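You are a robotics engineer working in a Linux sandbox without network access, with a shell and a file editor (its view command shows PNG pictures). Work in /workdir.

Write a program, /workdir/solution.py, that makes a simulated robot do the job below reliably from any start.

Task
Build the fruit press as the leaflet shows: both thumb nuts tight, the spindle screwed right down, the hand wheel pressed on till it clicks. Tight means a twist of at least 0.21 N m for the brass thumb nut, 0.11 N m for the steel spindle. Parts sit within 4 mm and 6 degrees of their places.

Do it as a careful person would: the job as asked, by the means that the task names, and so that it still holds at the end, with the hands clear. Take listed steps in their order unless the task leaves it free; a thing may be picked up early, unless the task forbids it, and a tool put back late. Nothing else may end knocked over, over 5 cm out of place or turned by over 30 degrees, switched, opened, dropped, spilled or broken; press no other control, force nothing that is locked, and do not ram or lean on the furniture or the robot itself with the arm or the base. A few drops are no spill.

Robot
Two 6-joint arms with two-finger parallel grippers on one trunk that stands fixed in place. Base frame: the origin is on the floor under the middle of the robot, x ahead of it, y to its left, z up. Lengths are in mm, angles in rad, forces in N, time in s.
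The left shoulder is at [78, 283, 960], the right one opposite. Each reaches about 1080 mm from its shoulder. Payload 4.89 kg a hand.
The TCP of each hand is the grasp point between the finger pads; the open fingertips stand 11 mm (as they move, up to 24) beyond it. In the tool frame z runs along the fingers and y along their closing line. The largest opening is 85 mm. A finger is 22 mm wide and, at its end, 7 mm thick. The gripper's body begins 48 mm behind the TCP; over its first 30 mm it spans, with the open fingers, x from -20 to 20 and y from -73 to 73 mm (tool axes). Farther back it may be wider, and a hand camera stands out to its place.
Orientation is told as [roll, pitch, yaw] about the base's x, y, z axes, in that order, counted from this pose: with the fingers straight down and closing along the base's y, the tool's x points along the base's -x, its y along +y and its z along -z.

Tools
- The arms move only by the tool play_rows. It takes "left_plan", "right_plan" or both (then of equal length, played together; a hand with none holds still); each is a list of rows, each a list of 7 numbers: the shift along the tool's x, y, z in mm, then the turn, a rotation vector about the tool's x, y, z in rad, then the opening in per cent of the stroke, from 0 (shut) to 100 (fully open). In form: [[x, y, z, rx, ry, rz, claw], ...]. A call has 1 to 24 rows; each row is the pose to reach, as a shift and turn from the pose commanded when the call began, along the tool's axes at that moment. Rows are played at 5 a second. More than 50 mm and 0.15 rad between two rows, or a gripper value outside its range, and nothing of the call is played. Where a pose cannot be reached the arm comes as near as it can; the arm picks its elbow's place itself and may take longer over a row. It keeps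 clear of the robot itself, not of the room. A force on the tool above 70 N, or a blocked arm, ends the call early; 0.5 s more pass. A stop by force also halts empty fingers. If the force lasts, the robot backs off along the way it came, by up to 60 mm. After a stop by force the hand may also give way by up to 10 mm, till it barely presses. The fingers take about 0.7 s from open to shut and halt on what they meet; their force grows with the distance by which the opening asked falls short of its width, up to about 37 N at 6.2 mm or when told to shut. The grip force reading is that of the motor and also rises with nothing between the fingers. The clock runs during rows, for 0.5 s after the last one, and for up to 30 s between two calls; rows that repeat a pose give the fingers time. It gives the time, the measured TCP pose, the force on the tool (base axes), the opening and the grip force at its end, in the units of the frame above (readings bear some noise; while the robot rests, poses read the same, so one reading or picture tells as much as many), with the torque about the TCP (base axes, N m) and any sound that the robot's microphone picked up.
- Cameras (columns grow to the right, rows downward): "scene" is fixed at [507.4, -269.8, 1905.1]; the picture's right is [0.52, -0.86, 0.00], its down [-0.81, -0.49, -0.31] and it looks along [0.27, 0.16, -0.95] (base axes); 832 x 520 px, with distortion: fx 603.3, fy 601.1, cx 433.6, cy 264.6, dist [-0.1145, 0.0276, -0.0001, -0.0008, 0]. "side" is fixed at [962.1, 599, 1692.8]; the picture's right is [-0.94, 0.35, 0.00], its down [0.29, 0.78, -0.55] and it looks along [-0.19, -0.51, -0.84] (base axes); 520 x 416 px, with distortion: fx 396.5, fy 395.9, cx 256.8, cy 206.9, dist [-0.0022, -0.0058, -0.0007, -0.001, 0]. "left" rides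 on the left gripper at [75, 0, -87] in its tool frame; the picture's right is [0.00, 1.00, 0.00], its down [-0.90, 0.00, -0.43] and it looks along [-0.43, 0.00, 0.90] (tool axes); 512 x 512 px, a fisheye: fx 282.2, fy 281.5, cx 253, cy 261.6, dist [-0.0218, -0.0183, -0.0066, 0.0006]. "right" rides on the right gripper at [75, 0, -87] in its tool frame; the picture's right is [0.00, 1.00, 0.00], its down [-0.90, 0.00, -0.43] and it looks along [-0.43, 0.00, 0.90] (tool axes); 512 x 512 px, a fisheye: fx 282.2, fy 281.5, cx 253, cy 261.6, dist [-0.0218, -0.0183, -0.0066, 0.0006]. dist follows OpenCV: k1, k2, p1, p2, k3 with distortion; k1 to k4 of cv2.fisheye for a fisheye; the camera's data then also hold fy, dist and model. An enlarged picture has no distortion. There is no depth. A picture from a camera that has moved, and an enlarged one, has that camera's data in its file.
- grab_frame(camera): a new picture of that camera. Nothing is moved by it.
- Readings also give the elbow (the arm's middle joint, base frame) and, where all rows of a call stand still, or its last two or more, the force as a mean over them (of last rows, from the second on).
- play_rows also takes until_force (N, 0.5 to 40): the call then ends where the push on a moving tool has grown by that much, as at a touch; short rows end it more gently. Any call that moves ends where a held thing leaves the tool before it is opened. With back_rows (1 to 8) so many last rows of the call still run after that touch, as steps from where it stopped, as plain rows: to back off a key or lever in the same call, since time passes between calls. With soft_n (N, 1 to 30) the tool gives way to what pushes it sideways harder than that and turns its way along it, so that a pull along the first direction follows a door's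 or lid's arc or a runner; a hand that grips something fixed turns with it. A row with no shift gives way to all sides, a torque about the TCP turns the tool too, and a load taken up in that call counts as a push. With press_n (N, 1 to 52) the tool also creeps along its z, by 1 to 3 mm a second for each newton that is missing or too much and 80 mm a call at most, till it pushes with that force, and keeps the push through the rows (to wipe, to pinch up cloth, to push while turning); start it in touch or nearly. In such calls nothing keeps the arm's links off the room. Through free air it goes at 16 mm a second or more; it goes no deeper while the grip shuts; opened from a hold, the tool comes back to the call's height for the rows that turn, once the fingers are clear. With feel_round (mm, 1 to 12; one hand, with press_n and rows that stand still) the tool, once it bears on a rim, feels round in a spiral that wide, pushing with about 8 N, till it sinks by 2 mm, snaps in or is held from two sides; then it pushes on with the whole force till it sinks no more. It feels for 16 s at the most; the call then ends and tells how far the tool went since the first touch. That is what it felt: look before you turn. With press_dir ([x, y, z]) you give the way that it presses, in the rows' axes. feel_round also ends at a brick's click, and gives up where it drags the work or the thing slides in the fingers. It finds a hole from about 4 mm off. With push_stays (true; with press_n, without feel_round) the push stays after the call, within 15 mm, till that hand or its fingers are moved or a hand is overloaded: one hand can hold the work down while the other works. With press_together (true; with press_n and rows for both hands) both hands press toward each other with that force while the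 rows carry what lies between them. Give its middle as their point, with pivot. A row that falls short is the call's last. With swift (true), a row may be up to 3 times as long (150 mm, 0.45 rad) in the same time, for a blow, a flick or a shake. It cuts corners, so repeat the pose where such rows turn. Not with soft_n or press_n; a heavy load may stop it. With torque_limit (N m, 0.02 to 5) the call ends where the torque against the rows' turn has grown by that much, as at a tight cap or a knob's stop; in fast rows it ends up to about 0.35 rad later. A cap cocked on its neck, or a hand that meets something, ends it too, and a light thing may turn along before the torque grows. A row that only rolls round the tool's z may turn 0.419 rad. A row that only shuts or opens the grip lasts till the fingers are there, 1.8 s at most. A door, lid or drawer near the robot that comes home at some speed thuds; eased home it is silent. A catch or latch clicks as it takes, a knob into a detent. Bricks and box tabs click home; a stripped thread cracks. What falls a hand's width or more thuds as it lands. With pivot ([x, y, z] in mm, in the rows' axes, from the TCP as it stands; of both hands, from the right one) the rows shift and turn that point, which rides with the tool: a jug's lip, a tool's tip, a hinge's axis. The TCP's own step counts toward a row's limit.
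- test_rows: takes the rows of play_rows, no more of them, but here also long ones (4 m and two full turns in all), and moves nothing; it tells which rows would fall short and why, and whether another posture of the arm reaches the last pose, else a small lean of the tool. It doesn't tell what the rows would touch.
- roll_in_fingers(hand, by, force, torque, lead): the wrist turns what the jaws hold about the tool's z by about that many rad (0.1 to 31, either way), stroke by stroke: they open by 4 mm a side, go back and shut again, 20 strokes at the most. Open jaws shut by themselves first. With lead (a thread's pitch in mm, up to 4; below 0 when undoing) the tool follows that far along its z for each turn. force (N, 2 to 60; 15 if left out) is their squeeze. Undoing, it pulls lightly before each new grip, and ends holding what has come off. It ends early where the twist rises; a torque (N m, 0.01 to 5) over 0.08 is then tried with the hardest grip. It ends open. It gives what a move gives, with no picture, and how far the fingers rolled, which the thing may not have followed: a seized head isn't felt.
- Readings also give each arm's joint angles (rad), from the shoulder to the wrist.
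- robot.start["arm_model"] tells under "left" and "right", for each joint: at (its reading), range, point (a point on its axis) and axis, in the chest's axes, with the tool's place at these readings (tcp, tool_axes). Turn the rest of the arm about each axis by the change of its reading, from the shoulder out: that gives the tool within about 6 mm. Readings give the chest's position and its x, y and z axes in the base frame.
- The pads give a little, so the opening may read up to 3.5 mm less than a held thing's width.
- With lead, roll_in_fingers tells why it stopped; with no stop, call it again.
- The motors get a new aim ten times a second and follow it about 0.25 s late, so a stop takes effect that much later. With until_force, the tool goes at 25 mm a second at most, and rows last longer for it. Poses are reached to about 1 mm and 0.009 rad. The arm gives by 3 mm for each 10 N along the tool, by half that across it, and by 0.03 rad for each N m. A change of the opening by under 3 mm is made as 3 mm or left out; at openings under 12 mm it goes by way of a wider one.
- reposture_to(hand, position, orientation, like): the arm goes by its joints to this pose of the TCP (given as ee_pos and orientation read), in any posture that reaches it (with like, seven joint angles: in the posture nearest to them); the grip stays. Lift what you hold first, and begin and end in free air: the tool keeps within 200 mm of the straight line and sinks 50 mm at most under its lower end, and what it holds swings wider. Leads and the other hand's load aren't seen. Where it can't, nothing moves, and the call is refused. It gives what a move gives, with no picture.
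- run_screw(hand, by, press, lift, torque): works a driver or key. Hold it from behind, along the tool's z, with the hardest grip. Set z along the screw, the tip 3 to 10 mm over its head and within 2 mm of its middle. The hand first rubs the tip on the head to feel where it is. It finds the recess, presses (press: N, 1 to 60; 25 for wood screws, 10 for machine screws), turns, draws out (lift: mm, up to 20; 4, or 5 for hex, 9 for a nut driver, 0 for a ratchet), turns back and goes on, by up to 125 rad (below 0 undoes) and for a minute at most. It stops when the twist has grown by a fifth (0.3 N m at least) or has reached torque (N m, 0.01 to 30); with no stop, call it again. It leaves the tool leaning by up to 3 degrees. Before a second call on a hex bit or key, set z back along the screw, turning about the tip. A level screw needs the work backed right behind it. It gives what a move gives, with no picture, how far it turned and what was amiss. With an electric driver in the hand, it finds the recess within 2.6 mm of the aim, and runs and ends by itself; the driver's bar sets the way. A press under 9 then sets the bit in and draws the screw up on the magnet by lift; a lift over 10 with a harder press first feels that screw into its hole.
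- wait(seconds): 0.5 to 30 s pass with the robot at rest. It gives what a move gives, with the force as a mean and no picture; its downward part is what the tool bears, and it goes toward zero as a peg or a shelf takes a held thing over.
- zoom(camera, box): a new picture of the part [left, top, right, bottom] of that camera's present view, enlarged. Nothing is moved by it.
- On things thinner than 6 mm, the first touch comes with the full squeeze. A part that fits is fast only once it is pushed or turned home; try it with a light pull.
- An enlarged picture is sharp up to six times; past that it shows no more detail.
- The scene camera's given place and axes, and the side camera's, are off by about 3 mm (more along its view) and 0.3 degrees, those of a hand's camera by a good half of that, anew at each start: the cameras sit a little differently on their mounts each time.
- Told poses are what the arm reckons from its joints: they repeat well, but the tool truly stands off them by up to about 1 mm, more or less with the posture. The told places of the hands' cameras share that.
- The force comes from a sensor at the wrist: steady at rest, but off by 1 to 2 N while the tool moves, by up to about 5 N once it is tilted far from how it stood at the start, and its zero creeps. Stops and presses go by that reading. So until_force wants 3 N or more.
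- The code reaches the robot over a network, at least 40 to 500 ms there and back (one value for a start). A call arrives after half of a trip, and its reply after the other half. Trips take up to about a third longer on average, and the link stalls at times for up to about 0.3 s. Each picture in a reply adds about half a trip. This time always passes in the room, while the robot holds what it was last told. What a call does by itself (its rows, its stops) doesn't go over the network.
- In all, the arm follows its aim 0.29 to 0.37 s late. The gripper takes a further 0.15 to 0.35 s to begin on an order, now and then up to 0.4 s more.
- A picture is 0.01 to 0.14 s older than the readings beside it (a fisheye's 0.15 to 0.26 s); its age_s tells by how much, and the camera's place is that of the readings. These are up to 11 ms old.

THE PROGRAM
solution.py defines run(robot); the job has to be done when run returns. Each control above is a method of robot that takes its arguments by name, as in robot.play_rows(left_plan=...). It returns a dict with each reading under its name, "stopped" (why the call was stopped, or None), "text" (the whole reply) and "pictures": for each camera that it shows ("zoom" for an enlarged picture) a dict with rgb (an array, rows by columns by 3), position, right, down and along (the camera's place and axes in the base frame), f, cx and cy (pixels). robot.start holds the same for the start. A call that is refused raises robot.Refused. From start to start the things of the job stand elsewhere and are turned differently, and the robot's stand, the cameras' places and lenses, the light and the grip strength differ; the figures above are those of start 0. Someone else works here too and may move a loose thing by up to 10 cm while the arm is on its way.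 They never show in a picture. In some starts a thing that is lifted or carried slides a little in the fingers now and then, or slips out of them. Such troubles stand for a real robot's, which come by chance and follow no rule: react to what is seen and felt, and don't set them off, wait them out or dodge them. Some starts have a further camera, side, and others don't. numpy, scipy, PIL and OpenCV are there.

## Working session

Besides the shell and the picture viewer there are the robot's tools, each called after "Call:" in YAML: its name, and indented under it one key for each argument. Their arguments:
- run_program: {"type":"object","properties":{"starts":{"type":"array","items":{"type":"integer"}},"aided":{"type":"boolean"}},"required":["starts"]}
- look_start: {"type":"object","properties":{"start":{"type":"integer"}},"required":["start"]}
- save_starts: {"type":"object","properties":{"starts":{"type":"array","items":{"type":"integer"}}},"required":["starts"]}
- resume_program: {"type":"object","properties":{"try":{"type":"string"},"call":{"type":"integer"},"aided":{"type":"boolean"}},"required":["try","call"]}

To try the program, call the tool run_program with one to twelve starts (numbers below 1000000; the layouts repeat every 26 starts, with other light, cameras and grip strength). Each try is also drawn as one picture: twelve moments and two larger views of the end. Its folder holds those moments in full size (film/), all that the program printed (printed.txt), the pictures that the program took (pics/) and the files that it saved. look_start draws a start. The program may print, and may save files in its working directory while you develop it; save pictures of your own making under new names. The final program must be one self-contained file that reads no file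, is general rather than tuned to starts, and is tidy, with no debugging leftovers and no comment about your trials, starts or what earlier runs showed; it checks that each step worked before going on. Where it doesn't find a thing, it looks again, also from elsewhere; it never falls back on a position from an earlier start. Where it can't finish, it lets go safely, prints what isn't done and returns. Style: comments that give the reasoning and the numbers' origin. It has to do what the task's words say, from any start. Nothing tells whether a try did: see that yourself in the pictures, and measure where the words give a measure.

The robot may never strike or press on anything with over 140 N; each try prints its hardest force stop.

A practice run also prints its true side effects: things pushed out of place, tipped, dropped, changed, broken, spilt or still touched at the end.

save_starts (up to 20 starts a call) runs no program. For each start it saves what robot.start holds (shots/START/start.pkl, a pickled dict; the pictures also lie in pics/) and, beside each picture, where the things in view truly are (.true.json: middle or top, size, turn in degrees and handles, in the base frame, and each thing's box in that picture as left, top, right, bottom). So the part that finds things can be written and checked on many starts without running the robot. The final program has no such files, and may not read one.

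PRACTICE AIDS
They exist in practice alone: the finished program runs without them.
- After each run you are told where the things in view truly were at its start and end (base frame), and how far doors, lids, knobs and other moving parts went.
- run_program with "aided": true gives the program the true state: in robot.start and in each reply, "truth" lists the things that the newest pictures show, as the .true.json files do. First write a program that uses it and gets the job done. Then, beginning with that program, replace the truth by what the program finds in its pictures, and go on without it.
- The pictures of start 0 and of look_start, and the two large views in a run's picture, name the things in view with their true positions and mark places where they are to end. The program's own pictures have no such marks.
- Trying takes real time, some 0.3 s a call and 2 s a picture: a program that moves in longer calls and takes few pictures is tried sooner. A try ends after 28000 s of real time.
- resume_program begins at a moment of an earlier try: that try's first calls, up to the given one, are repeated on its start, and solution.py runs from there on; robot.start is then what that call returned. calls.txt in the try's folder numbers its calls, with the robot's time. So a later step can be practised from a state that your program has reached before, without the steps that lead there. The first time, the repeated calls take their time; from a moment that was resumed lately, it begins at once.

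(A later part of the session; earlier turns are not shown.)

```bash
cd /workdir && cat src/40_arm.py src/50_bench.py
```

```text
# ---------------------------------------------------------------- the arms

# Link lengths, from the joints' axes in robot.start["arm_model"].
UPPER_ARM, FOREARM, WRIST_SIDE, WRIST_LINK, TOOL_LENGTH = 425.0, 392.0, 127.0, 100.0, 242.0
ROLL_LIMIT = 3.0        # the last joint ends at 3.05
ROW_MM, ROW_RAD, MAX_ROWS = 40.0, 0.13, 20      # under play_rows' limits, and under half a turn a call


def tool_axes(facing, lean=0.0):
    """The tool turned so that its camera looks toward facing, the fingers leaning that way by lean."""
    return pose(turn=facing * Z) @ pose(turn=-lean * Y) @ pose(turn=np.pi * Y)


class Arm:
    """One arm: what it reaches, how it moves, and its camera."""

    def __init__(self, robot, side):
        self.robot, self.side = robot, side
        self.sign = 1 if side == "left" else -1
        start = robot.start
        self.base = np.array(start["chest position"]) + start["arm_model"][side]["point"][0]
        self.lens = (start["pictures"].get(side) or robot.grab_frame(camera=side)["pictures"][side])
        self.mount = CAMERA
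        self.bias, self.biases = np.zeros(3), []    # from the pose readings to the camera's steadier ones
        self.sag = 0.0                              # how much lower the tool truly is than it is told
        self.reply = start
        self.aim = self.measured                    # the commanded pose, from which rows are counted
        self.opening = self.gap
        self.adrift = False                         # a stop or a press has left the aim uncertain
        self.held, self.hold = None, None           # the thing in the fingers and its pose in tool axes
        self.slid = 0.0                             # how far it has slid there
        self.width = FULL_GAP - 10                  # of what the fingers last went for
        self.parking = pose((340, self.sign * 560, 1050)) @ tool_axes(0)    # out of the cameras' way

    # -- readings

    @property
    def measured(self):
        T = pose(self.reply[self.side + "_ee_pos"] + self.bias - self.sag * Z)
        T[:3, :3] = Rotation.from_euler("xyz", self.reply[self.side + "_orientation"]).as_matrix() * [-1, 1, -1]
        return T

    @property
    def gap(self):
        return self.reply[self.side + "_finger_gap"]

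    @property
    def grips(self):
        """Whether the fingers are shut on that width; the pads give by up to 3.5 mm."""
        return self.opening == 0 and -4 < self.gap - self.width < 2.5

    @property
    def force(self):
        return np.array(self.reply[self.side + "_wrist_force"])

    @property
    def torque(self):
        return np.array(self.reply[self.side + "_ft_torque"])

    # -- kinematics, in the posture the arms start in: elbow up, wrist ahead

    def _wrist(self, place, along):
        """The wrist's middle from the base, the normal of the arm's plane, and the last link's way."""
        wrist = place - TOOL_LENGTH * along - self.base
        swing = np.arctan2(wrist[1], wrist[0]) + self.sign * np.arcsin(min(1, WRIST_SIDE / length(wrist[:2])))
        normal = heading(swing + np.pi / 2)
        return wrist, normal, unit(np.cross(along, normal))

    def roll(self, T):
        """The last joint's angle at this tool pose."""
        link = self._wrist(T[:3, 3], T[:3, 2])[2]
        return np.arctan2(T[:3, 1] @ link, -T[:3, 0] @ link)

    def spare(self, T):
        """By how many mm the arm is short of full stretch; below 0 where it cannot take the pose."""
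        wrist, normal, link = self._wrist(T[:3, 3], T[:3, 2])
        stretch = length(wrist - WRIST_LINK * link + self.sign * WRIST_SIDE * normal)
        if abs(T[:3, 2] @ normal) > 0.92 or abs(self.roll(T)) > ROLL_LIMIT or stretch < 200:
            return -100.0
        return UPPER_ARM + FOREARM - stretch

    def joints(self, T):
        """Middles of the balls, 58 mm in radius, that cover the wrist and the end of the forearm."""
        wrist, normal, link = self._wrist(T[:3, 3], T[:3, 2])
        second = wrist - WRIST_LINK * link
        first = second + self.sign * WRIST_SIDE * normal
        stretch = min(length(first), UPPER_ARM + FOREARM - 1)
        bend = np.arccos((UPPER_ARM ** 2 + stretch ** 2 - FOREARM ** 2) / (2 * UPPER_ARM * stretch))
        elbow = carry(pose(turn=-bend * normal), UPPER_ARM * unit(first))
        chain = [wrist, second, first, first + 0.6 * (elbow - first)]
        return self.base + np.vstack([np.linspace(a, b, 4) for a, b in zip(chain, chain[1:])])

    def between(self, A, B, mm=ROW_MM, rad=ROW_RAD):
        """Poses from A (left out) to B on a straight line, the last joint never passing its stop."""
        rolls = self.roll(A), self.roll(B)
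        swing = np.arccos(np.clip(A[:3, 2] @ B[:3, 2], -1, 1))
        count = int(max(length(B[:3, 3] - A[:3, 3]) / mm, swing / rad, abs(rolls[1] - rolls[0]) / rad)) + 1
        while True:
            poses = [A]
            for s in np.arange(1, count) / count:
                T = pose(A[:3, 3] + s * (B[:3, 3] - A[:3, 3]))
                along = unit(A[:3, 2] + s * (B[:3, 2] - A[:3, 2]))
                link = self._wrist(T[:3, 3], along)[2]
                x = carry(pose(turn=(rolls[0] + s * (rolls[1] - rolls[0])) * along), -link)
                T[:3, :3] = np.c_[x, np.cross(along, x), along]
                poses.append(T)
            poses.append(B)
            if count > 150 or all(length(turn_of(inverse(a) @ b)) < 1.1 * rad for a, b in zip(poses, poses[1:])):
                return poses[1:]
            count += 1 + count // 4

    def within_reach(self, T, spare=14.0):
        """T, drawn toward the arm's base as far as it has to be."""
        for _ in range(8):
            short = spare - self.spare(T)
            if short <= 0 or short > 100 + spare - 1e-6:
                break
            T = shifted(T, unit((self.base - T[:3, 3]) * [1, 1, 0]) * (short + 1))
        return T

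    def farthest(self, T, way, most):
        """T shifted along a way by as much as the arm reaches, up to most."""
        steps = (shifted(T, by * way) for by in np.linspace(most, 0, int(most / 5) + 2))
        return next((step for step in steps if self.spare(step) > 5), T)

    # -- moving

    def rows(self, poses):
        steps = [inverse(self.aim) @ T for T in poses]
        share = float(np.clip(100 * self.opening / 85, 0, 100))
        return [[*map(float, step[:3, 3]), *map(float, turn_of(step)), share] for step in steps]

    def heard(self, reply, aim=None):
        """Takes in a reply; aim is the commanded pose if the call ran through freely."""
        self.reply = reply
        if aim is None:
            self.aim, self.adrift = self.measured, True
        else:
            self.aim = aim

    def play(self, poses, **options):
        """Plays the poses as rows; gives why it stopped, or None."""
        for first in range(0, len(poses), MAX_ROWS):
            part = poses[first:first + MAX_ROWS]
            reply = self.robot.play_rows(**{self.side + "_plan": self.rows(part)}, **options)
            yielding = "press_n" in options or "soft_n" in options
            self.heard(reply, None if reply["stopped"] or yielding else part[-1])
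            if reply["stopped"]:
                return reply["stopped"]
        return None

    def move(self, *goals, mm=ROW_MM, rad=ROW_RAD, **options):
        """Goes to the goals in turn. The arm lags by two rows, so it waits that long at each."""
        poses = [self.aim]
        for goal in goals:
            poses += self.between(poses[-1], goal, mm, rad) + [goal] * 2
        return self.play(poses[1:], **options)

    def free_move(self, *goals, **options):
        """A move through free air. The pose read at its end tells where the aim truly is."""
        stopped = self.move(*goals, **options)
        if stopped:
            raise Trouble(f"the {self.side} arm was stopped on its way: {stopped}")
        # A reading errs by 0.3 mm, so a sure aim takes over only a quarter of the difference.
        miss = inverse(self.aim) @ self.measured
        share = 1.0 if self.adrift or length(miss[:3, 3]) > 1.5 else 0.25
        self.aim, self.adrift = self.aim @ pose(share * miss[:3, 3], share * turn_of(miss)), False

    def set_gap(self, opening, rows=4):
        self.opening = opening
        return self.play([self.aim] * rows)

    # -- its camera

    def look(self, groups, margin):
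        """A view made of one enlarged picture for each group of points, with a margin round them."""
        view = self._view([self._zoom(carry(inverse(self.aim @ self.mount), points), margin) for points in groups])
        self.aim, self.adrift = view.tool, False    # moves are counted from where the picture was truly taken
        return view

    def _zoom(self, local, margin):
        off_axis = np.minimum(np.arctan2(length(local[:, :2]), local[:, 2]), 0.85)
        pixels = self.lens["f"] * off_axis[:, None] * unit(local[:, :2]) + [self.lens["cx"], self.lens["cy"]]
        border = self.lens["f"] * margin / length(local)[:, None]
        low, high = (pixels - border).min(0), (pixels + border).max(0)
        half = max(43, (high - low).max() / 2)      # past six times, a box of 86 pixels, a picture gains nothing
        box = np.clip([(low + high) / 2 - half, (low + high) / 2 + half], 0, self.lens["rgb"].shape[1::-1])
        return self.robot.zoom(camera=self.side, box=[int(edge) for edge in box.ravel()])["pictures"]["zoom"]

    def _view(self, pictures):
        first = pictures[0]
        view = stitch(pictures) if len(pictures) > 1 else \
            View(first["rgb"], camera_pose(first), first["f"], (first["cx"], first["cy"]))
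        told = view.camera @ inverse(CAMERA)
        view.tool = shifted(told, -self.sag * Z)
        view.camera = view.tool @ self.mount
        view.blockers = [(gripper_shape(self.gap), view.tool)]
        miss = told[:3, 3] - self.reply[self.side + "_ee_pos"]
        if length(miss) < 2.5:
            self.biases.append(miss)
            self.bias = np.median(self.biases, 0)
        return view

    def level(self, excess):
        """Takes in that a thing of known height showed this much too high: the arm is lower than it was thought."""
        excess = np.clip(self.sag + excess, -3, 3) - self.sag
        self.sag += excess
        self.aim = shifted(self.aim, -excess * Z)

    def calibrate(self):
        """The camera sits some 2 mm off its told place; its picture of the open pads tells how."""
        pads = pads_shape()
        local = carry(inverse(CAMERA), pads.edges[:, :3])
        view = self._view([self._zoom(local[side * local[:, 0] > 0], 7.0) for side in (1, -1)])
        view.camera, view.blockers = CAMERA, []
        T, _ = fit(view, pads, np.eye(4), [6, 6, 6, 0, 0, 0])
        T, quality = fit(view, pads, T, [1.5, 1.5, 1.5, 0.004, 0.004, 0.004])
        if quality > 0.55:
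            self.mount = inverse(T) @ CAMERA
        return quality > 0.55



# ---------------------------------------------------------------- what stands on the table

# The ways a part can rest on a flat top, each with the middle of its footprint at the origin.
STANDING = np.eye(4)
# The spindle lies level on its collar, or tipped by 13 degrees on the collar's edge and its tip.
RESTS = {"spindle": [pose((-SPINDLE_H / 2, 0, COLLAR_R), Y * np.pi / 2), pose((-32, 0, 4.1), Y * np.radians(77))],
         "stave": [pose((0, STAVE_H / 2, 4), X * np.pi / 2), pose((-STAVE_H / 2, 0, 15), Y * np.pi / 2), STANDING]}
# The share of its edges that a thing must show. Bare table gives under 0.2, clutter up to 0.4.
SEEN, FOUND = 0.3, 0.43
BALL = 58.0         # the radius of the arm's wrist joints


class Thing:
    def __init__(self, kind, T):
        self.kind, self.shape, self.T = kind, SHAPES[kind], T
        self.holder = None      # the rack or block that it stands in, or the pan once it is fitted
        self.astray = False     # it may not be where T says
        self.trip = []          # the pose and holder that it was last taken from, and those that it was meant for

    @property
    def fitted(self):
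        return self.holder is not None and self.holder.kind == "pan"

    @property
    def middle(self):
        return carry(self.T, np.mean(self.shape.bounds, 0))


def alike(shape, T):
    """The poses that look like T; for a round part, one every 15 degrees. A stave's ends are alike too."""
    step = shape.period or np.pi / 12
    ends = [T, T @ pose(STAVE_H * Z, X * np.pi)] if shape is SHAPES["stave"] else [T]
    return [end @ upright(0, 0, 0, step * k) for end in ends for k in range(round(2 * np.pi / step))]


def enlarged(robot, camera):
    """The table's region in a fixed camera's enlarged pictures, at about 1 mm a pixel."""
    lens = robot.start["pictures"][camera]
    frame = np.array(lens["rgb"].shape[1::-1])
    xs, ys = np.meshgrid(np.arange(540, 1260, 30), np.arange(-800, 640, 30))
    local = carry(inverse(camera_pose(lens)), np.c_[xs.ravel(), ys.ravel(), np.full(xs.size, TABLE_Z)])
    local = local[length(local[:, :2]) < 1.1 * local[:, 2]]
    matrix = np.array([[lens["f"], 0, lens["cx"]], [0, lens["fy"], lens["cy"]], [0, 0, 1]])
    pixels = cv2.projectPoints(local, np.zeros(3), np.zeros(3), matrix, np.array(lens["dist"], float))[0][:, 0]
    pixels = pixels[((pixels > 0) & (pixels < frame)).all(1)]
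    size = frame * min(1, 0.9 * lens["f"] / np.median(local[:, 2]))
    low = np.minimum(pixels.min(0), frame - size)
    high = np.maximum(low, pixels.max(0) - size)
    corners = itertools.product(*(np.linspace(a, b, int(np.ceil((b - a) / (0.9 * s))) + 1)
                                  for a, b, s in zip(low, high, size)))
    boxes = [[int(edge) for edge in (*corner, *(corner + size))] for corner in corners
             if (np.abs(pixels - corner - size / 2) < 0.45 * size).all(1).any()]
    return stitch([robot.zoom(camera=camera, box=box)["pictures"]["zoom"] for box in boxes])


def search(view, shape, rests, low, high, yaws=None, cell=2.0):
    """The best pose of a shape resting between low and high, and the share of its edges that show."""
    best = None, 0.0
    for rest in rests:
        reach = length(carry(rest, shape.edges[:, :3])[:, :2]).max()
        turn = min(0.15, 4 * cell / reach) if shape.period or rest[2, 2] < 0.9 else 0
        for rank, T in enumerate(spot(view, shape, rest, low, high, yaws, cell)):
            T, quality = fit(view, shape, T, [3 * cell, 3 * cell, 0, 0, 0, turn], pose((T @ inverse(rest))[:3, 3]))
            shown = len(view.visible(shape, T)[0]) / len(shape.outline(carry(inverse(T), view.eye))[0])
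            # A few edges fit by chance; so do the poorer matches of the coarse search.
            best = best_of([best, (T, quality * min(1, shown + 0.4) - 0.02 * rank)])
    return best


class Bench:
    """The table and the things on it."""

    def __init__(self):
        self.table = None
        self.things = []
        self.tried = collections.Counter()      # how often a thing was gone for with an arm and a grip

    def all(self, kind):
        return [thing for thing in self.things if thing.kind == kind]

    def one(self, kind):
        return self.all(kind)[0]

    def loose(self, kind):
        return [thing for thing in self.all(kind) if not thing.fitted]

    def shapes(self, *but, near=None):
        return [(thing.shape, thing.T) for thing in self.things
                if thing not in but and (near is None or length(thing.middle[:2] - near[:2]) < 260)]

    def add(self, kind, T, holder=None):
        self.things.append(Thing(kind, T))
        self.things[-1].holder = holder
        return self.things[-1]

    def put(self, thing, T):
        """Moves a thing in the plan, with all that stands in it."""
        for other in self.things:
            if other.holder is thing:
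                self.put(other, T @ inverse(thing.T) @ other.T)
        thing.T = T

    def holes(self, thing):
        """The free holes that a thing could stand in, each with its rack or block."""
        holder, places = {"stave": ("rack", RACK_SLOTS), "spindle": ("block", [BLOCK_HOLE])}.get(thing.kind, (None, []))
        taken = [other.T for other in self.all(thing.kind) if other is not thing and other.holder]
        return [(stand.T @ place, stand) for stand in self.all(holder) for place in places
                if all(apart(stand.T @ place, T) > 10 for T in taken)]

    def on_table(self, points, margin):
        return (np.abs(carry(inverse(self.table), points)[..., :2]) < TABLE_HALF - margin).all()

    # -- finding things

    def find(self, view, kind, but=()):
        """The likeliest pose of one more thing of this kind on the table, and the share of its edges that show."""
        low, high = self.table[:2, 3] - TABLE_HALF + 12, self.table[:2, 3] + TABLE_HALF - 12
        if view.tool is not None:       # a hand's view covers only what is below it
            low, high = np.maximum(low, view.eye[:2] - 300), np.minimum(high, view.eye[:2] + 380)
        view = view.without(self.shapes(*but) + view.blockers + [(SHAPES["table"], self.table)])
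        yaws = np.arange(-0.6, 0.6, 0.03) if kind == "print" else None        # the leaflet faces the robot
        cell = {"print": 4.0, "pan": 4.0}.get(kind, 2.0)
        T, quality = search(view, SHAPES[kind], RESTS.get(kind, [STANDING]), low, high, yaws, cell)
        note("find", kind, T, quality)
        return T, quality

    def survey(self, views):
        """Finds everything, the large things first; takes further views only while something is missing."""
        missing = ["pan", "full rack", "full rack", "ring", "hoop", "bar", "print", "wheel", "plate", "block",
                   "nut", "nut", "spindle"]
        for view in views:
            if self.table is None:
                # The table stands square before the robot, its front edge within arm's reach.
                T, quality = search(view, SHAPES["table"], [STANDING], (800, -400), (1200, 400), [0], 5.0)
                if quality < SEEN:
                    continue
                self.table = T
            missing = [kind for kind in missing if not self._enter(view, kind)]
            if not missing:
                return
        if missing != ["print"]:
            raise Trouble("not found on the table: " + ", ".join(missing))

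    def _enter(self, view, kind):
        if kind == "spindle":
            for block in self.all("block"):
                T, quality = fit(view, SHAPES[kind], block.T @ BLOCK_HOLE, [3, 3, 0, 0, 0, 0], others=self.shapes())
                note("spindle in block", quality)
                if quality > FOUND:
                    return self.add(kind, block.T @ BLOCK_HOLE, block)
        T, quality = self.find(view, kind)
        if quality < (SEEN if kind == "print" else FOUND):
            return None
        if kind == "full rack":
            rack = self.add("rack", T)
            return [self.add("stave", T @ slot, rack) for slot in RACK_SLOTS]
        return self.add("leaflet" if kind == "print" else kind, T)

    def resurvey(self, views):
        """Finds again whatever is astray or no longer shows in its place, the large things first."""
        lost = None
        for view in views:
            if lost is None:
                lost = [thing for thing in self.things if thing.astray or not self._stays(view, thing)]
            for thing in sorted(lost, key=lambda thing: -np.ptp(thing.shape.hull, axis=0)[:2].max()):
                if self._relocate(view, thing, lost):
                    lost.remove(thing)
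            note("lost", [thing.kind for thing in lost])
            if not lost:
                return
        for thing in lost:
            if thing.fitted:
                print(f"The {thing.kind} was felt to go home, but no camera shows it clearly.")
                thing.astray = False
        if any(thing.astray for thing in lost):
            raise Trouble("not found again: " + ", ".join(thing.kind for thing in lost if thing.astray))

    def _match(self, view, thing, T):
        """How well a thing shows near T."""
        middle = carry(T, np.mean(thing.shape.bounds, 0))
        T, quality = fit(view, thing.shape, T, [6, 6, 0, 0, 0, 0.05], pose(middle), self.shapes(thing))
        keep(thing.kind, view, thing.shape, T, self.shapes(thing), quality, thing.T)
        return quality

    def _stays(self, view, thing):
        return thing.kind == "leaflet" or thing.holder or self._match(view, thing, thing.T) > FOUND

    def _relocate(self, view, thing, lost):
        """Takes the best match of these: where it was or was bound for, a hole to stand in, the open table."""
        places = [(thing.T, thing.holder), *thing.trip[1:], *self.holes(thing)]
        matches = [(self._match(view, thing, T), T, holder) for T, holder in places]
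        T, quality = self.find(view, thing.kind, lost + [other for other in self.things if other.holder is thing])
        if T is not None and (apart(T, thing.T) > 3 or not thing.holder):
            # Of the poses that look alike, the one nearest its old one keeps what stands in it in the right holes.
            matches.append((quality, max(alike(thing.shape, T), key=lambda T: (T * thing.T)[:3, :3].sum()), None))
        quality, T, holder = max(matches, key=lambda match: match[0])
        if quality < FOUND:
            return False
        self.put(thing, T)
        thing.holder, thing.astray = holder, False
        return True

    # -- keeping clear

    def clearance(self, arm, T, gap, but=(), load=np.zeros((0, 3)), limit=20.0):
        """The room round the fingertips, and round the rest of the hand, its load's points and the wrist."""
        skin = gripper_shape(gap).skin
        tips = skin[:, 2] > -5
        groups = carry(T, skin[tips]), carry(T, np.vstack([skin[~tips], load])), arm.joints(T)
        things = [thing for thing in self.things if thing not in but]
        boxes = np.reshape([carry(thing.T, thing.shape.hull) for thing in things], (-1, 8, 3))
        lows, highs = boxes.min(1), boxes.max(1)
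        rooms = []
        for points, radius in zip(groups, (0, 0, BALL)):
            low, high = points.min(0), points.max(0)
            room = min(limit + radius, low[2] - TABLE_Z)
            for k in np.nonzero(((lows < high + room) & (highs > low - room)).all(1))[0]:
                room = things[k].shape.distance(carry(inverse(things[k].T), points), room)
            rooms.append(room - radius)
        return rooms[0], min(rooms[1:])
```

```bash
cd /workdir && cat src/60_plan.py src/70_hands.py
```

```text
# ---------------------------------------------------------------- choosing grips and ways

# Where each part may be pinched: the point between the pads, the way the camera looks, the width
# there, and the lowest that a fingertip may go. That is 2.5 mm over what the part stands on or,
# for the ring, over the pan's octagon; for the wheel over its spokes. Later entries are second
# choices: the shallow ones keep a leaning finger over the next stave, or the knuckles over the pan's rim.
PINCHES = {
    "ring": [((0, SLOT_R, 12), 0, 18, 7.6)],
    "stave": [((x, 0, STAVE_H - 13), 0, 8, STAVE_H - 27) for x in (0, -7, 7)]
    + [((0, 0, STAVE_H - 13), np.pi / 2, 30, STAVE_H - 27), ((0, 0, STAVE_H - 5), 0, 8, STAVE_H - 11)],
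    "hoop": [((0, 51.3, 9), 0, 19, 2.5)],
    "plate": [((0, 0, PLATE_H - 14), 0, 18, PLATE_H - 30)],
    "bar": [((0, 0, 12), 0, 28, 2.5), ((0, 0, 15), 0, 28, 10.0)],
    "nut": [((0, 0, 9.5), 0, 29, 3.0)],
    "spindle": [((0, 0, 45), 0, 26, COLLAR_LOW + 1.5)],
    "wheel": [((0, 0, 17), 0, 25, 10.0)],
}
LEANS = np.radians([0, 15, -15, 30, -30, 45, -45, 60, -60, 72, -72])
SLACK = 10.0        # the fingers come and go this much wider than the part
LOOK_FROM = 60.0    # from this far back the camera sees a part over the fingertips
LEAVE_BY = 28.0     # and this far back the tips are well clear of it
CLEAR_TOP = TABLE_Z + PLATE_H + 12      # above every loose part, wherever someone may have put it
NO_WAY = 1e3


class Grip:
    """How a hand holds a part: the tool's pose in the part's frame."""

    def __init__(self, point, facing, width, depth, lean, slant, second):
        # A slanting pad dips a corner: it is 11 mm from its middle to its side.
        bite = np.clip((depth - 11 * np.sin(slant)) / np.cos(slant), -5.0 if depth < 3 else 1.0, 14.0)
        self.pose = pose(point) @ tool_axes(facing, lean) @ pose((bite - fingertip(width)) * Z)
        self.width, self.lean = width, lean
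        self.cost = (lean / 0.5) ** 2 + 0.3 * (lean > 0) + 0.8 * second


@functools.cache
def grips(kind, lying):
    """The grips in which the hand touches the part with nothing but its pads, the plainest first."""
    found = []
    for (rank, (point, facing, width, lowest)), lean in itertools.product(enumerate(PINCHES[kind]), LEANS):
        depth, slant = point[2] - lowest, abs(lean)
        if lying:
            depth, slant = carry(RESTS[kind][0], point)[2] - 1.8, np.pi / 2 - slant
        for flip in (0, np.pi) if point[0] or point[1] else (0,):
            grip = Grip(point, facing + flip, width, depth, lean, min(slant, 1.4), rank > 0)
            hand = gripper_shape(width + SLACK).skin
            if min(SHAPES[kind].distance(carry(back(grip.pose, by), hand), 3.0) for by in (0, 15, 30)) > 2:
                found.append(grip)
    return sorted(found, key=lambda grip: grip.cost)


def back(T, by):
    return T @ pose(-by * Z)


def reach_cost(arm, tool, rise, retreat):
    """How awkward it is for the arm to take this pose, to rise from it and to draw back from it."""
    if abs(tool[2, 1]) > 0.15 or tool[2, 2] > -0.25:    # the fingers close level and point down
        return NO_WAY
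    if abs(arm.roll(tool)) > ROLL_LIMIT - 0.2:          # a closer look may ask for another turn
        return NO_WAY
    spare = min(arm.spare(T) for T in (tool, shifted(tool, rise * Z), back(tool, retreat)))
    return 4 * np.exp(-spare / 15) + 0.25 * abs(arm.roll(tool)) if spare > 5 else NO_WAY


def room_cost(bench, arm, thing, tool, width, rise):
    """How tight it is round the open hand on its way in and out, and round the shut one as it rises."""
    checks = [(back(tool, by), width + SLACK) for by in (0, 15, 35, LOOK_FROM)]
    checks += [(shifted(tool, up * Z), width) for up in np.linspace(0, rise, int(rise / 15) + 2)[1:]]
    tips, rest = np.inf, np.inf
    for T, gap in checks:
        tips, rest = np.minimum((tips, rest), bench.clearance(arm, T, gap, (thing,), limit=12.0))
        if tips < 1.0 or rest < 2.5:
            return NO_WAY
    return 3 * np.exp(-tips / 1.5) + 14 * np.exp(-rest / 3.5) - 0.45    # nothing at the limit


def best_station(bench, arm, thing, T, grip, rise, limit, retreat=LEAVE_BY):
    """Of the poses that look like T the easiest with this grip, after its cost; None from limit on."""
    best = limit, None
    costs = [(reach_cost(arm, variant @ grip.pose, rise, retreat), variant) for variant in alike(thing.shape, T)]
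    for cost, variant in sorted(costs, key=lambda pair: pair[0]):
        if cost + 0.3 < best[0]:        # a smaller gain is not worth the reckoning
            cost += room_cost(bench, arm, thing, variant @ grip.pose, grip.width, rise)
            best = min(best, (cost, variant), key=lambda pair: pair[0])
    return best


def depth_in(holder):
    """How deep things stand in a holder; in the pan it is the rim's height over the floor."""
    return {"rack": RACK_H - 8, "block": BLOCK_H - 6, "pan": 13}.get(holder and holder.kind, 0)


def lift_of(thing):
    """How far a thing goes straight up to be free."""
    return depth_in(thing.holder) + 12


@dataclasses.dataclass
class Transfer:
    """One hand's way of bringing a thing from start to goal."""
    arm: Arm
    thing: Thing
    grip: Grip
    start: np.ndarray
    goal: np.ndarray

    def passable(self, bench, rise):
        """Whether there are routes to the thing, with it to the goal, and away from there."""
        arm, grip = self.arm, self.grip
        take, leave = self.start @ grip.pose, self.goal @ grip.pose
        legs = ((shifted(take, lift_of(self.thing) * Z), shifted(leave, rise * Z), grip.width, self.thing, inverse(grip.pose)),
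                (arm.parking, back(take, LOOK_FROM), grip.width + SLACK),
                (arm.farthest(leave, -leave[:3, 2], LOOK_FROM), arm.parking, grip.width + SLACK))
        return all(plan_route(bench, arm, *leg) for leg in legs)


def plan_transfer(bench, arms, things, goal, rise, square=False):
    """The easiest Transfer of one of the things to a goal that it comes down on from rise above, or None.

    With square the tool's z must be the part's axis, as it has to be for screwing.
    """
    best, ends, limit = None, {}, 40.0
    for rank, thing in enumerate(things):
        for grip, arm in itertools.product(grips(thing.kind, tilt_of(thing.T) > 1), arms):
            # The first things are preferred, and a way that has not failed yet.
            left = limit - grip.cost - 0.5 * rank - 2 * bench.tried[thing, arm, grip]
            if left <= 0 or square and grip.lean:
                continue
            if (grip, arm) not in ends:
                ends[grip, arm] = best_station(bench, arm, thing, goal, grip, rise, limit - grip.cost)
            leave, end = ends[grip, arm]
            if end is not None and leave < left:
                take, start = best_station(bench, arm, thing, thing.T, grip, lift_of(thing), left - leave, LOOK_FROM)
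                plan = Transfer(arm, thing, grip, start, end)
                if start is not None and plan.passable(bench, rise):
                    best, limit = plan, limit + take + leave - left
    note("cost", limit)
    return best


def plan_route(bench, arm, start, goal, gap, load=None, hold=None):
    """Waypoints to a goal: up, across at the lowest height that is clear, and down; None if there is no way."""
    skin = carry(hold, load.shape.skin) if load else np.zeros((0, 3))
    outline = np.vstack([gripper_shape(gap).skin, skin])

    def room(T):
        return min(bench.clearance(arm, T, gap, [load], skin, 12.0))

    def free(waypoints, need):
        poses = [T for A, B in zip(waypoints, waypoints[1:]) for T in arm.between(A, B, 10.0, 0.07)]
        return all(arm.spare(T) > 3 for T in poses) and all(room(T) >= need for T in poses[::-1])

    def climb(T, z):
        """Straight up as far as the arm reaches, the rest of the way slanting toward its base."""
        rise = max(0, z - T[2, 3])
        return [T, arm.farthest(T, Z, rise), arm.within_reach(shifted(T, rise * Z), 6.0)]

    needs = [min(3.0, room(T) - 0.5) for T in (start, goal)]
    if apart(start, goal) < 40 and free([start, goal], min(needs)):
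        return [goal]
    floor = max(T[2, 3] + CLEAR_TOP - carry(T, outline)[:, 2].min() for T in (start, goal))
    across = np.cross(unit((goal - start)[:3, 3] * [1, 1, 0]), Z)
    for z in np.arange(floor, 1160, 15):
        up, down = climb(start, z), climb(goal, z)[::-1]
        if min(room(up[-1]), room(down[0])) < 11 or not (free(up, needs[0]) and free(down, needs[1])):
            continue
        line = arm.between(up[-1], down[0], 5.0, 0.05)
        detours = [[arm.within_reach(shifted(line[len(line) // 2], side * across))] for side in (0, 80, -80, 160, -160)]
        for via in [[], *detours]:
            if free([up[-1], *via, down[0]], 11.0):
                route = up + via + down
                return [B for A, B in zip(route, route[1:]) if not np.allclose(A, B, atol=0.01)]
    return None


# ---------------------------------------------------------------- taking and placing

SURE = 0.38         # the share of its edges that a thing shows at the least from close by
# Where a part that lands on a rim is tried next: the mouths take it from about 1.3 mm off.
PECKS = [radius * heading(angle) for radius, count in ((1.4, 6), (2.8, 8), (4.4, 4))
         for angle in np.arange(count) * 2 * np.pi / count]
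WIDE = ("pan", "ring", "hoop", "bar", "wheel", "rack")     # their size in a picture tells their distance


def lean_of(T, goal):
    return np.arccos(np.clip(T[:3, 2] @ goal[:3, 2], -1, 1))


def reach_spare(arm, point, along=-Z):
    """The arm's spare length with the fingers at a point, pointing that way."""
    facing = unit((point - arm.base) * [1, 1, 0])
    side = unit(np.cross(facing, along))
    T = pose(point)
    T[:3, :3] = np.c_[np.cross(side, along), side, along]
    return arm.spare(T)


class Hands:
    """Both arms at work on the bench, one at a time."""

    def __init__(self, robot):
        self.robot = robot
        self.arms = [Arm(robot, side) for side in ("left", "right")]
        self.bench = Bench()

    def travel(self, arm, goal):
        """Goes to a goal, the other arm out of the way. It comes down feeling, for things may have been moved."""
        for other in self.arms:
            if other is not arm and apart(other.aim, other.parking) > 5 and goal is not arm.parking:
                self.travel(other, other.parking)
        route = plan_route(self.bench, arm, arm.aim, goal, max(arm.gap, arm.opening), arm.held, arm.hold)
        if route is None:
            raise Trouble(f"the {arm.side} arm has no clear way")
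        if len(route) > 1 and route[-2][2, 3] > goal[2, 3] + 15:
            arm.free_move(*route[:-1])
            arm.free_move(goal, mm=12, until_force=15)
        else:
            arm.free_move(*route)

    # -- looking

    def picture(self, arm, thing, margin, centre=Z, within=np.inf):
        """The hand's picture of a thing, or of its edges within a distance of a centre, and what may hide it."""
        others = self.bench.shapes(thing, near=thing.middle)
        eye = carry(arm.aim, arm.mount[:3, 3])
        points = in_sight(thing.shape, thing.T, eye, others + [(gripper_shape(arm.gap), arm.aim)])[0]
        points = points[length(points - centre) < within]
        return arm.look([points if len(points) > 11 else carry(thing.T, thing.shape.hull)], margin), others

    def sight(self, arm, thing, spans, centre=None, within=np.inf, level=False):
        """A thing's pose as the hand's camera sees it now; spans are along and about the base's axes.

        With level, the thing's known height sets the arm's right: it is told up to 2 mm off, and a
        slanting look turns that into an error to the side.
        """
        centre = thing.middle if centre is None else centre
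        view, others = self.picture(arm, thing, 3 + max(spans), centre, within)
        T, quality = fit(view, thing.shape, thing.T, spans, pose(centre), others)
        if thing.kind == "stave" and thing.holder:      # it may lean in its slot
            leaning = [T @ pose(-lean * 45 * Y, -lean * X) for lean in (-0.08, -0.04, 0.04, 0.08)]
            T, quality = refit(view, thing.shape, T, [1, 1.5, 0, 0.015, 0, 0.01], T, others, leaning)
        if level:
            freed, better = fit(view, thing.shape, T, [3, 3, 3, 0, 0, min(spans[5], 0.02)], pose(centre), others)
            if better > max(0.55, quality - 0.02):
                T, quality = freed, better
        keep(thing.kind, view, thing.shape, T, others, quality, thing.T)
        if quality < SURE:
            thing.astray = True
            raise Trouble(f"the {thing.kind} does not show where it should be")
        if level:
            arm.level(T[2, 3] - thing.T[2, 3])
            T[2, 3] = thing.T[2, 3]
        return T

    def sight_load(self, arm):
        """Measures how the load sits in the fingers; it may have slid or turned between the pads."""
        thing = arm.held
        thing.T = arm.aim @ arm.hold
        view, others = self.picture(arm, thing, 9)
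        slides = [(drop, turn) for drop in range(-6, 19, 3) for turn in (-0.05, 0, 0.05)]
        slides += [(0, turn) for turn in np.arange(-0.24, 0.25, 0.04)]
        rivals = [shifted(arm.aim @ pose(turn=turn * Y) @ arm.hold, -drop * Z) for drop, turn in slides]
        T, quality = refit(view, thing.shape, arm.aim @ arm.hold, [1.5, 1, 1.5, 0.015, 0.02, 0.02], arm.aim, others, rivals)
        keep(thing.kind, view, thing.shape, T, others, quality, arm.aim @ arm.hold)
        if quality > SEEN:
            arm.slid += length((T - arm.aim @ arm.hold)[:3, 3])
            thing.T, arm.hold = T, inverse(arm.aim) @ T

    def hover(self, thing, distance):
        """Brings the nearer hand over a thing, at least that far off, to look at it; gives its arm."""
        arm = max(self.arms, key=lambda arm: reach_spare(arm, thing.middle))
        facing = np.arctan2(*(thing.middle - arm.base)[1::-1])
        lean = np.clip((40 - reach_spare(arm, thing.middle + distance * Z)) / 400, 0, 0.6)
        arm.opening = FULL_GAP
        for extra in range(0, 200, 20):
            tool = arm.within_reach(back(pose(thing.middle) @ tool_axes(facing, lean), distance + extra))
            if min(self.bench.clearance(arm, tool, FULL_GAP)) > 12:
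                break
        self.travel(arm, tool)
        return arm

    def inspect(self, thing):
        """Finds a lying part afresh from above: from afar, or from along it, its direction is easily mistaken."""
        if tilt_of(thing.T) > 1:
            arm, middle = self.hover(thing, 120), thing.middle[:2]
            view = arm.look([carry(thing.T, thing.shape.hull)], 35)
            view = view.without(self.bench.shapes(thing) + view.blockers)
            T, quality = best_of([fit(view, thing.shape, thing.T, [14, 14, 0, 0, 0, 0.2], pose(thing.middle)),
                                  search(view, thing.shape, RESTS[thing.kind], middle - 40, middle + 40, cell=1.0)])
            keep(thing.kind, view, thing.shape, T, [], quality, thing.T)
            if quality < FOUND:
                thing.astray = True
                raise Trouble(f"the {thing.kind} does not lie where it seemed to")
            thing.T = T

    def confirm(self, arm, thing, goal, holder):
        """Checks in a picture that a thing sits at its goal, within the task's 4 mm and 6 degrees."""
        thing.T = goal
        view, others = self.picture(arm, thing, 10)
        turn = 0.03 if thing.shape.period else 0
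        # A stave has 5 degrees of play in its slot, but its foot cannot go anywhere.
        snug = [1.5, 1.5, 1.5, 0.09 if thing.kind == "stave" else 0.02, 0.02, turn]
        rival = fit(view, thing.shape, goal, [4, 4, 13, 0, 0, 3 * turn], goal, others)[0]
        T, quality = refit(view, thing.shape, goal, snug, goal, others, [rival])
        keep(thing.kind, view, thing.shape, T, others, quality, goal)
        thing.holder, thing.astray = holder, quality < SEEN
        if thing.astray:
            raise Trouble(f"the {thing.kind} does not show in its place")
        off = length((T - goal)[:3, 3])
        if off > 4 or length(turn_of(inverse(goal) @ T)) > 0.105:
            thing.T, thing.holder = T, None
            raise Trouble(f"the {thing.kind} sits {off:.1f} mm off its place")
        if thing.kind == "stave":
            thing.T = T

    # -- taking

    def approach(self, arm, thing, grip):
        """Brings the open fingers round a thing, measuring it on the way."""
        arm.width, arm.opening = grip.width, grip.width + SLACK
        tool = thing.T @ grip.pose
        self.travel(arm, arm.farthest(tool, -tool[:3, 2], LOOK_FROM))
        turn = 0.15 if thing.shape.period or tilt_of(thing.T) > 1 else 0
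        on_table = abs(thing.T[2, 3] - TABLE_Z) < 0.1
        thing.T = self.sight(arm, thing, [14, 14, 0, 0, 0, turn], level=on_table and thing.kind in WIDE)
        if arm.spare(thing.T @ grip.pose) < 1:
            raise Trouble(f"the {thing.kind} is not within this reach after all")
        thing.astray = True             # until the fingers are safely round it
        arm.free_move(back(thing.T @ grip.pose, LEAVE_BY), mm=10, until_force=8)
        arm.free_move(thing.T @ grip.pose, mm=6, until_force=6)

    def take(self, plan):
        arm, thing, grip = plan.arm, plan.thing, plan.grip
        thing.T = plan.start
        self.bench.tried[thing, arm, grip] += 1
        self.approach(arm, thing, grip)
        arm.set_gap(0, 2)
        note("gripped", arm.gap, arm.force)
        if not arm.grips:
            raise Trouble(f"the fingers shut to {arm.gap:.0f} mm on the {thing.kind}")
        arm.held, arm.hold, arm.slid = thing, inverse(grip.pose), 0.0
        thing.trip = [(thing.T, thing.holder), (plan.goal, None)]
        rise, thing.holder, thing.astray = lift_of(thing), None, False
        arm.free_move(shifted(arm.aim, rise * Z), mm=6)

    # -- placing

    def bring(self, arm, goal, joint):
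        """Holds the load over its goal; gives the goal as measured on the joint's gauge from there.

        The same camera sees the load and the gauge, so its own error and the arm's drop out.
        """
        gauge = joint.gauge
        self.travel(arm, shifted(goal, joint.rise * Z) @ inverse(arm.hold) @ pose(joint.aside * Y))
        if not arm.grips:
            raise Trouble(f"the {arm.held.kind} slipped out of the fingers")
        self.sight_load(arm)
        if gauge is None:
            return goal
        turn = 0.06 if gauge.shape.period and joint.within > 60 else 0
        T = self.sight(arm, gauge, [8, 8, 0, 0, 0, turn], goal[:3, 3], joint.within, gauge.kind in ("ring", "rack"))
        change, whole = T @ inverse(gauge.T), gauge.holder or gauge
        self.bench.put(whole, change @ whole.T)
        return change @ goal

    def lower(self, arm, goal, height):
        """Lowers the load from a height over its goal till it bears; gives by how much it stopped short."""
        tool = goal @ inverse(arm.hold)
        arm.free_move(shifted(tool, height * Z), mm=10, until_force=8)
        arm.move(shifted(tool, -1.5 * Z), mm=2.5, until_force=8)
        short = arm.measured[2, 3] - tool[2, 3]
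        note("lowered", arm.reply["stopped"], short, arm.force, arm.gap)
        if not arm.grips:
            raise Trouble(f"the {arm.held.kind} slipped out of the fingers")
        return short

    def insert(self, arm, goal, joint):
        """Sets the load into its goal. If it lands on a rim, measures again and then tries round about."""
        for offsets in ([0 * Z], [0 * Z] + PECKS):
            goal = self.bring(arm, goal, joint)
            height = joint.rise - 6
            for offset in offsets:
                short = self.lower(arm, shifted(goal, goal[:3, :3] @ offset), height)
                if short < 2.5:
                    arm.free_move(arm.measured)     # takes the strain off, which would flick a light part
                    return goal
                height = short + 3
                arm.free_move(shifted(arm.aim, 3 * Z), mm=3)
            arm.free_move(shifted(goal, joint.rise * Z) @ inverse(arm.hold), mm=8)
            if arm.slid > 6:        # what hangs by the fingertips would be knocked out of them
                break
        raise Trouble(f"the {arm.held.kind} stops {short:.0f} mm short of its place")

    def let_go(self, arm):
        """Opens the fingers and draws them back. A load is astray until it has been seen again."""
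        if arm.held:
            thing, arm.held = arm.held, None
            thing.T, thing.holder = (arm.measured @ arm.hold, None) if arm.grips else thing.trip[0]
            thing.astray = True
        arm.set_gap(arm.width + SLACK, 2)
        arm.free_move(arm.farthest(arm.aim, -arm.aim[:3, 2], LOOK_FROM), mm=12)

    def straighten(self, stave, goal):
        """Stands a stave upright that leans in its slot: shut fingertips bear on its top and draw it over."""
        best = 40.0, None
        for facing, lean, arm in itertools.product(np.arange(4) * np.pi / 4, LEANS[:5], self.arms):
            tip = pose((-9 * np.sign(lean), 0, -fingertip(0)))          # leaning, the tips touch with an edge
            touch = types.SimpleNamespace(pose=pose(STAVE_H * Z) @ tool_axes(facing, lean) @ tip, width=0)
            cost, end = best_station(self.bench, arm, stave, goal, touch, 12, best[0] - abs(lean))
            if end is not None:
                best = cost + abs(lean), (arm, end @ touch.pose)
        if best[1] is None:
            return
        arm, tool = best[1]
        arm.opening = 0
        self.travel(arm, arm.farthest(tool, -tool[:3, 2], LOOK_FROM))
        self.confirm(arm, stave, goal, stave.holder)
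        over = carry(goal, STAVE_H * Z) - carry(stave.T, STAVE_H * Z) + (stave.T - goal)[:3, 3]
        tool = shifted(tool, carry(stave.T, STAVE_H * Z) - carry(goal, STAVE_H * Z))
        arm.free_move(shifted(tool, 8 * Z), mm=10)
        arm.move(shifted(tool, -3 * Z), mm=1, until_force=3)
        note("touch", arm.reply["stopped"], arm.measured[2, 3] - tool[2, 3], arm.force, over)
        arm.move(shifted(arm.aim, over * [1, 1, 0]), mm=1)
        arm.free_move(shifted(arm.aim, 6 * Z), mm=1.5)
        arm.free_move(arm.farthest(arm.aim, -arm.aim[:3, 2], LOOK_FROM), mm=12)
        self.confirm(arm, stave, goal, stave.holder)

    # -- fastening

    def screw(self, arm, thing, grip, joint, seat):
        """Turns a part, which stands on its thread, until it is down on its seat and takes the torque."""
        arm.held, thing.astray, tool = None, False, thing.T @ grip.pose
        if lean_of(arm.aim, tool) > 0.02 or length((arm.aim - tool)[:3, 3]) > 1.5:
            arm.set_gap(arm.width + SLACK, 2)       # it has slid: the tool must turn about the part's own axis
            arm.free_move(tool, mm=2)
        for _ in range(8):
            # 19 rad is what a call gets through in its minute.
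            reply = self.robot.roll_in_fingers(hand=arm.side, by=19, torque=joint.torque, lead=joint.lead)
            arm.heard(reply)
            arm.opening, before = arm.gap, thing.T[2, 3]
            thing.T[2, 3] = max(seat, before - joint.lead * reply["fingers rolled"] / (2 * np.pi))
            # The tool follows the lead only in part, so it is set on the part afresh each time.
            arm.free_move(shifted(thing.T @ grip.pose, 4 * Z))
            thing.T = self.sight(arm, thing, [1.5, 1.5, 6, 0, 0, 0])
            note("screwed", reply["stopped"], reply["fingers rolled"], thing.T[2, 3] - seat, before - thing.T[2, 3])
            if "torque asked" in (reply["stopped"] or "") and thing.T[2, 3] < seat + 1.8:
                return
            arm.free_move(thing.T @ grip.pose, mm=4)
        raise Trouble(f"the {thing.kind} did not come tight")

    def press(self, arm):
        """Pushes the load on till it clicks; push fits need up to 30 N."""
        for force in (36, 48):
            arm.play([arm.aim] * 14, press_n=force)
            note("pressed", arm.measured @ arm.hold, arm.force, arm.reply.get("heard"))
            if any(sound in str(arm.reply.get("heard")) for sound in ("snap", "click")):
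                return
        raise Trouble(f"the {arm.held.kind} did not click home")
```

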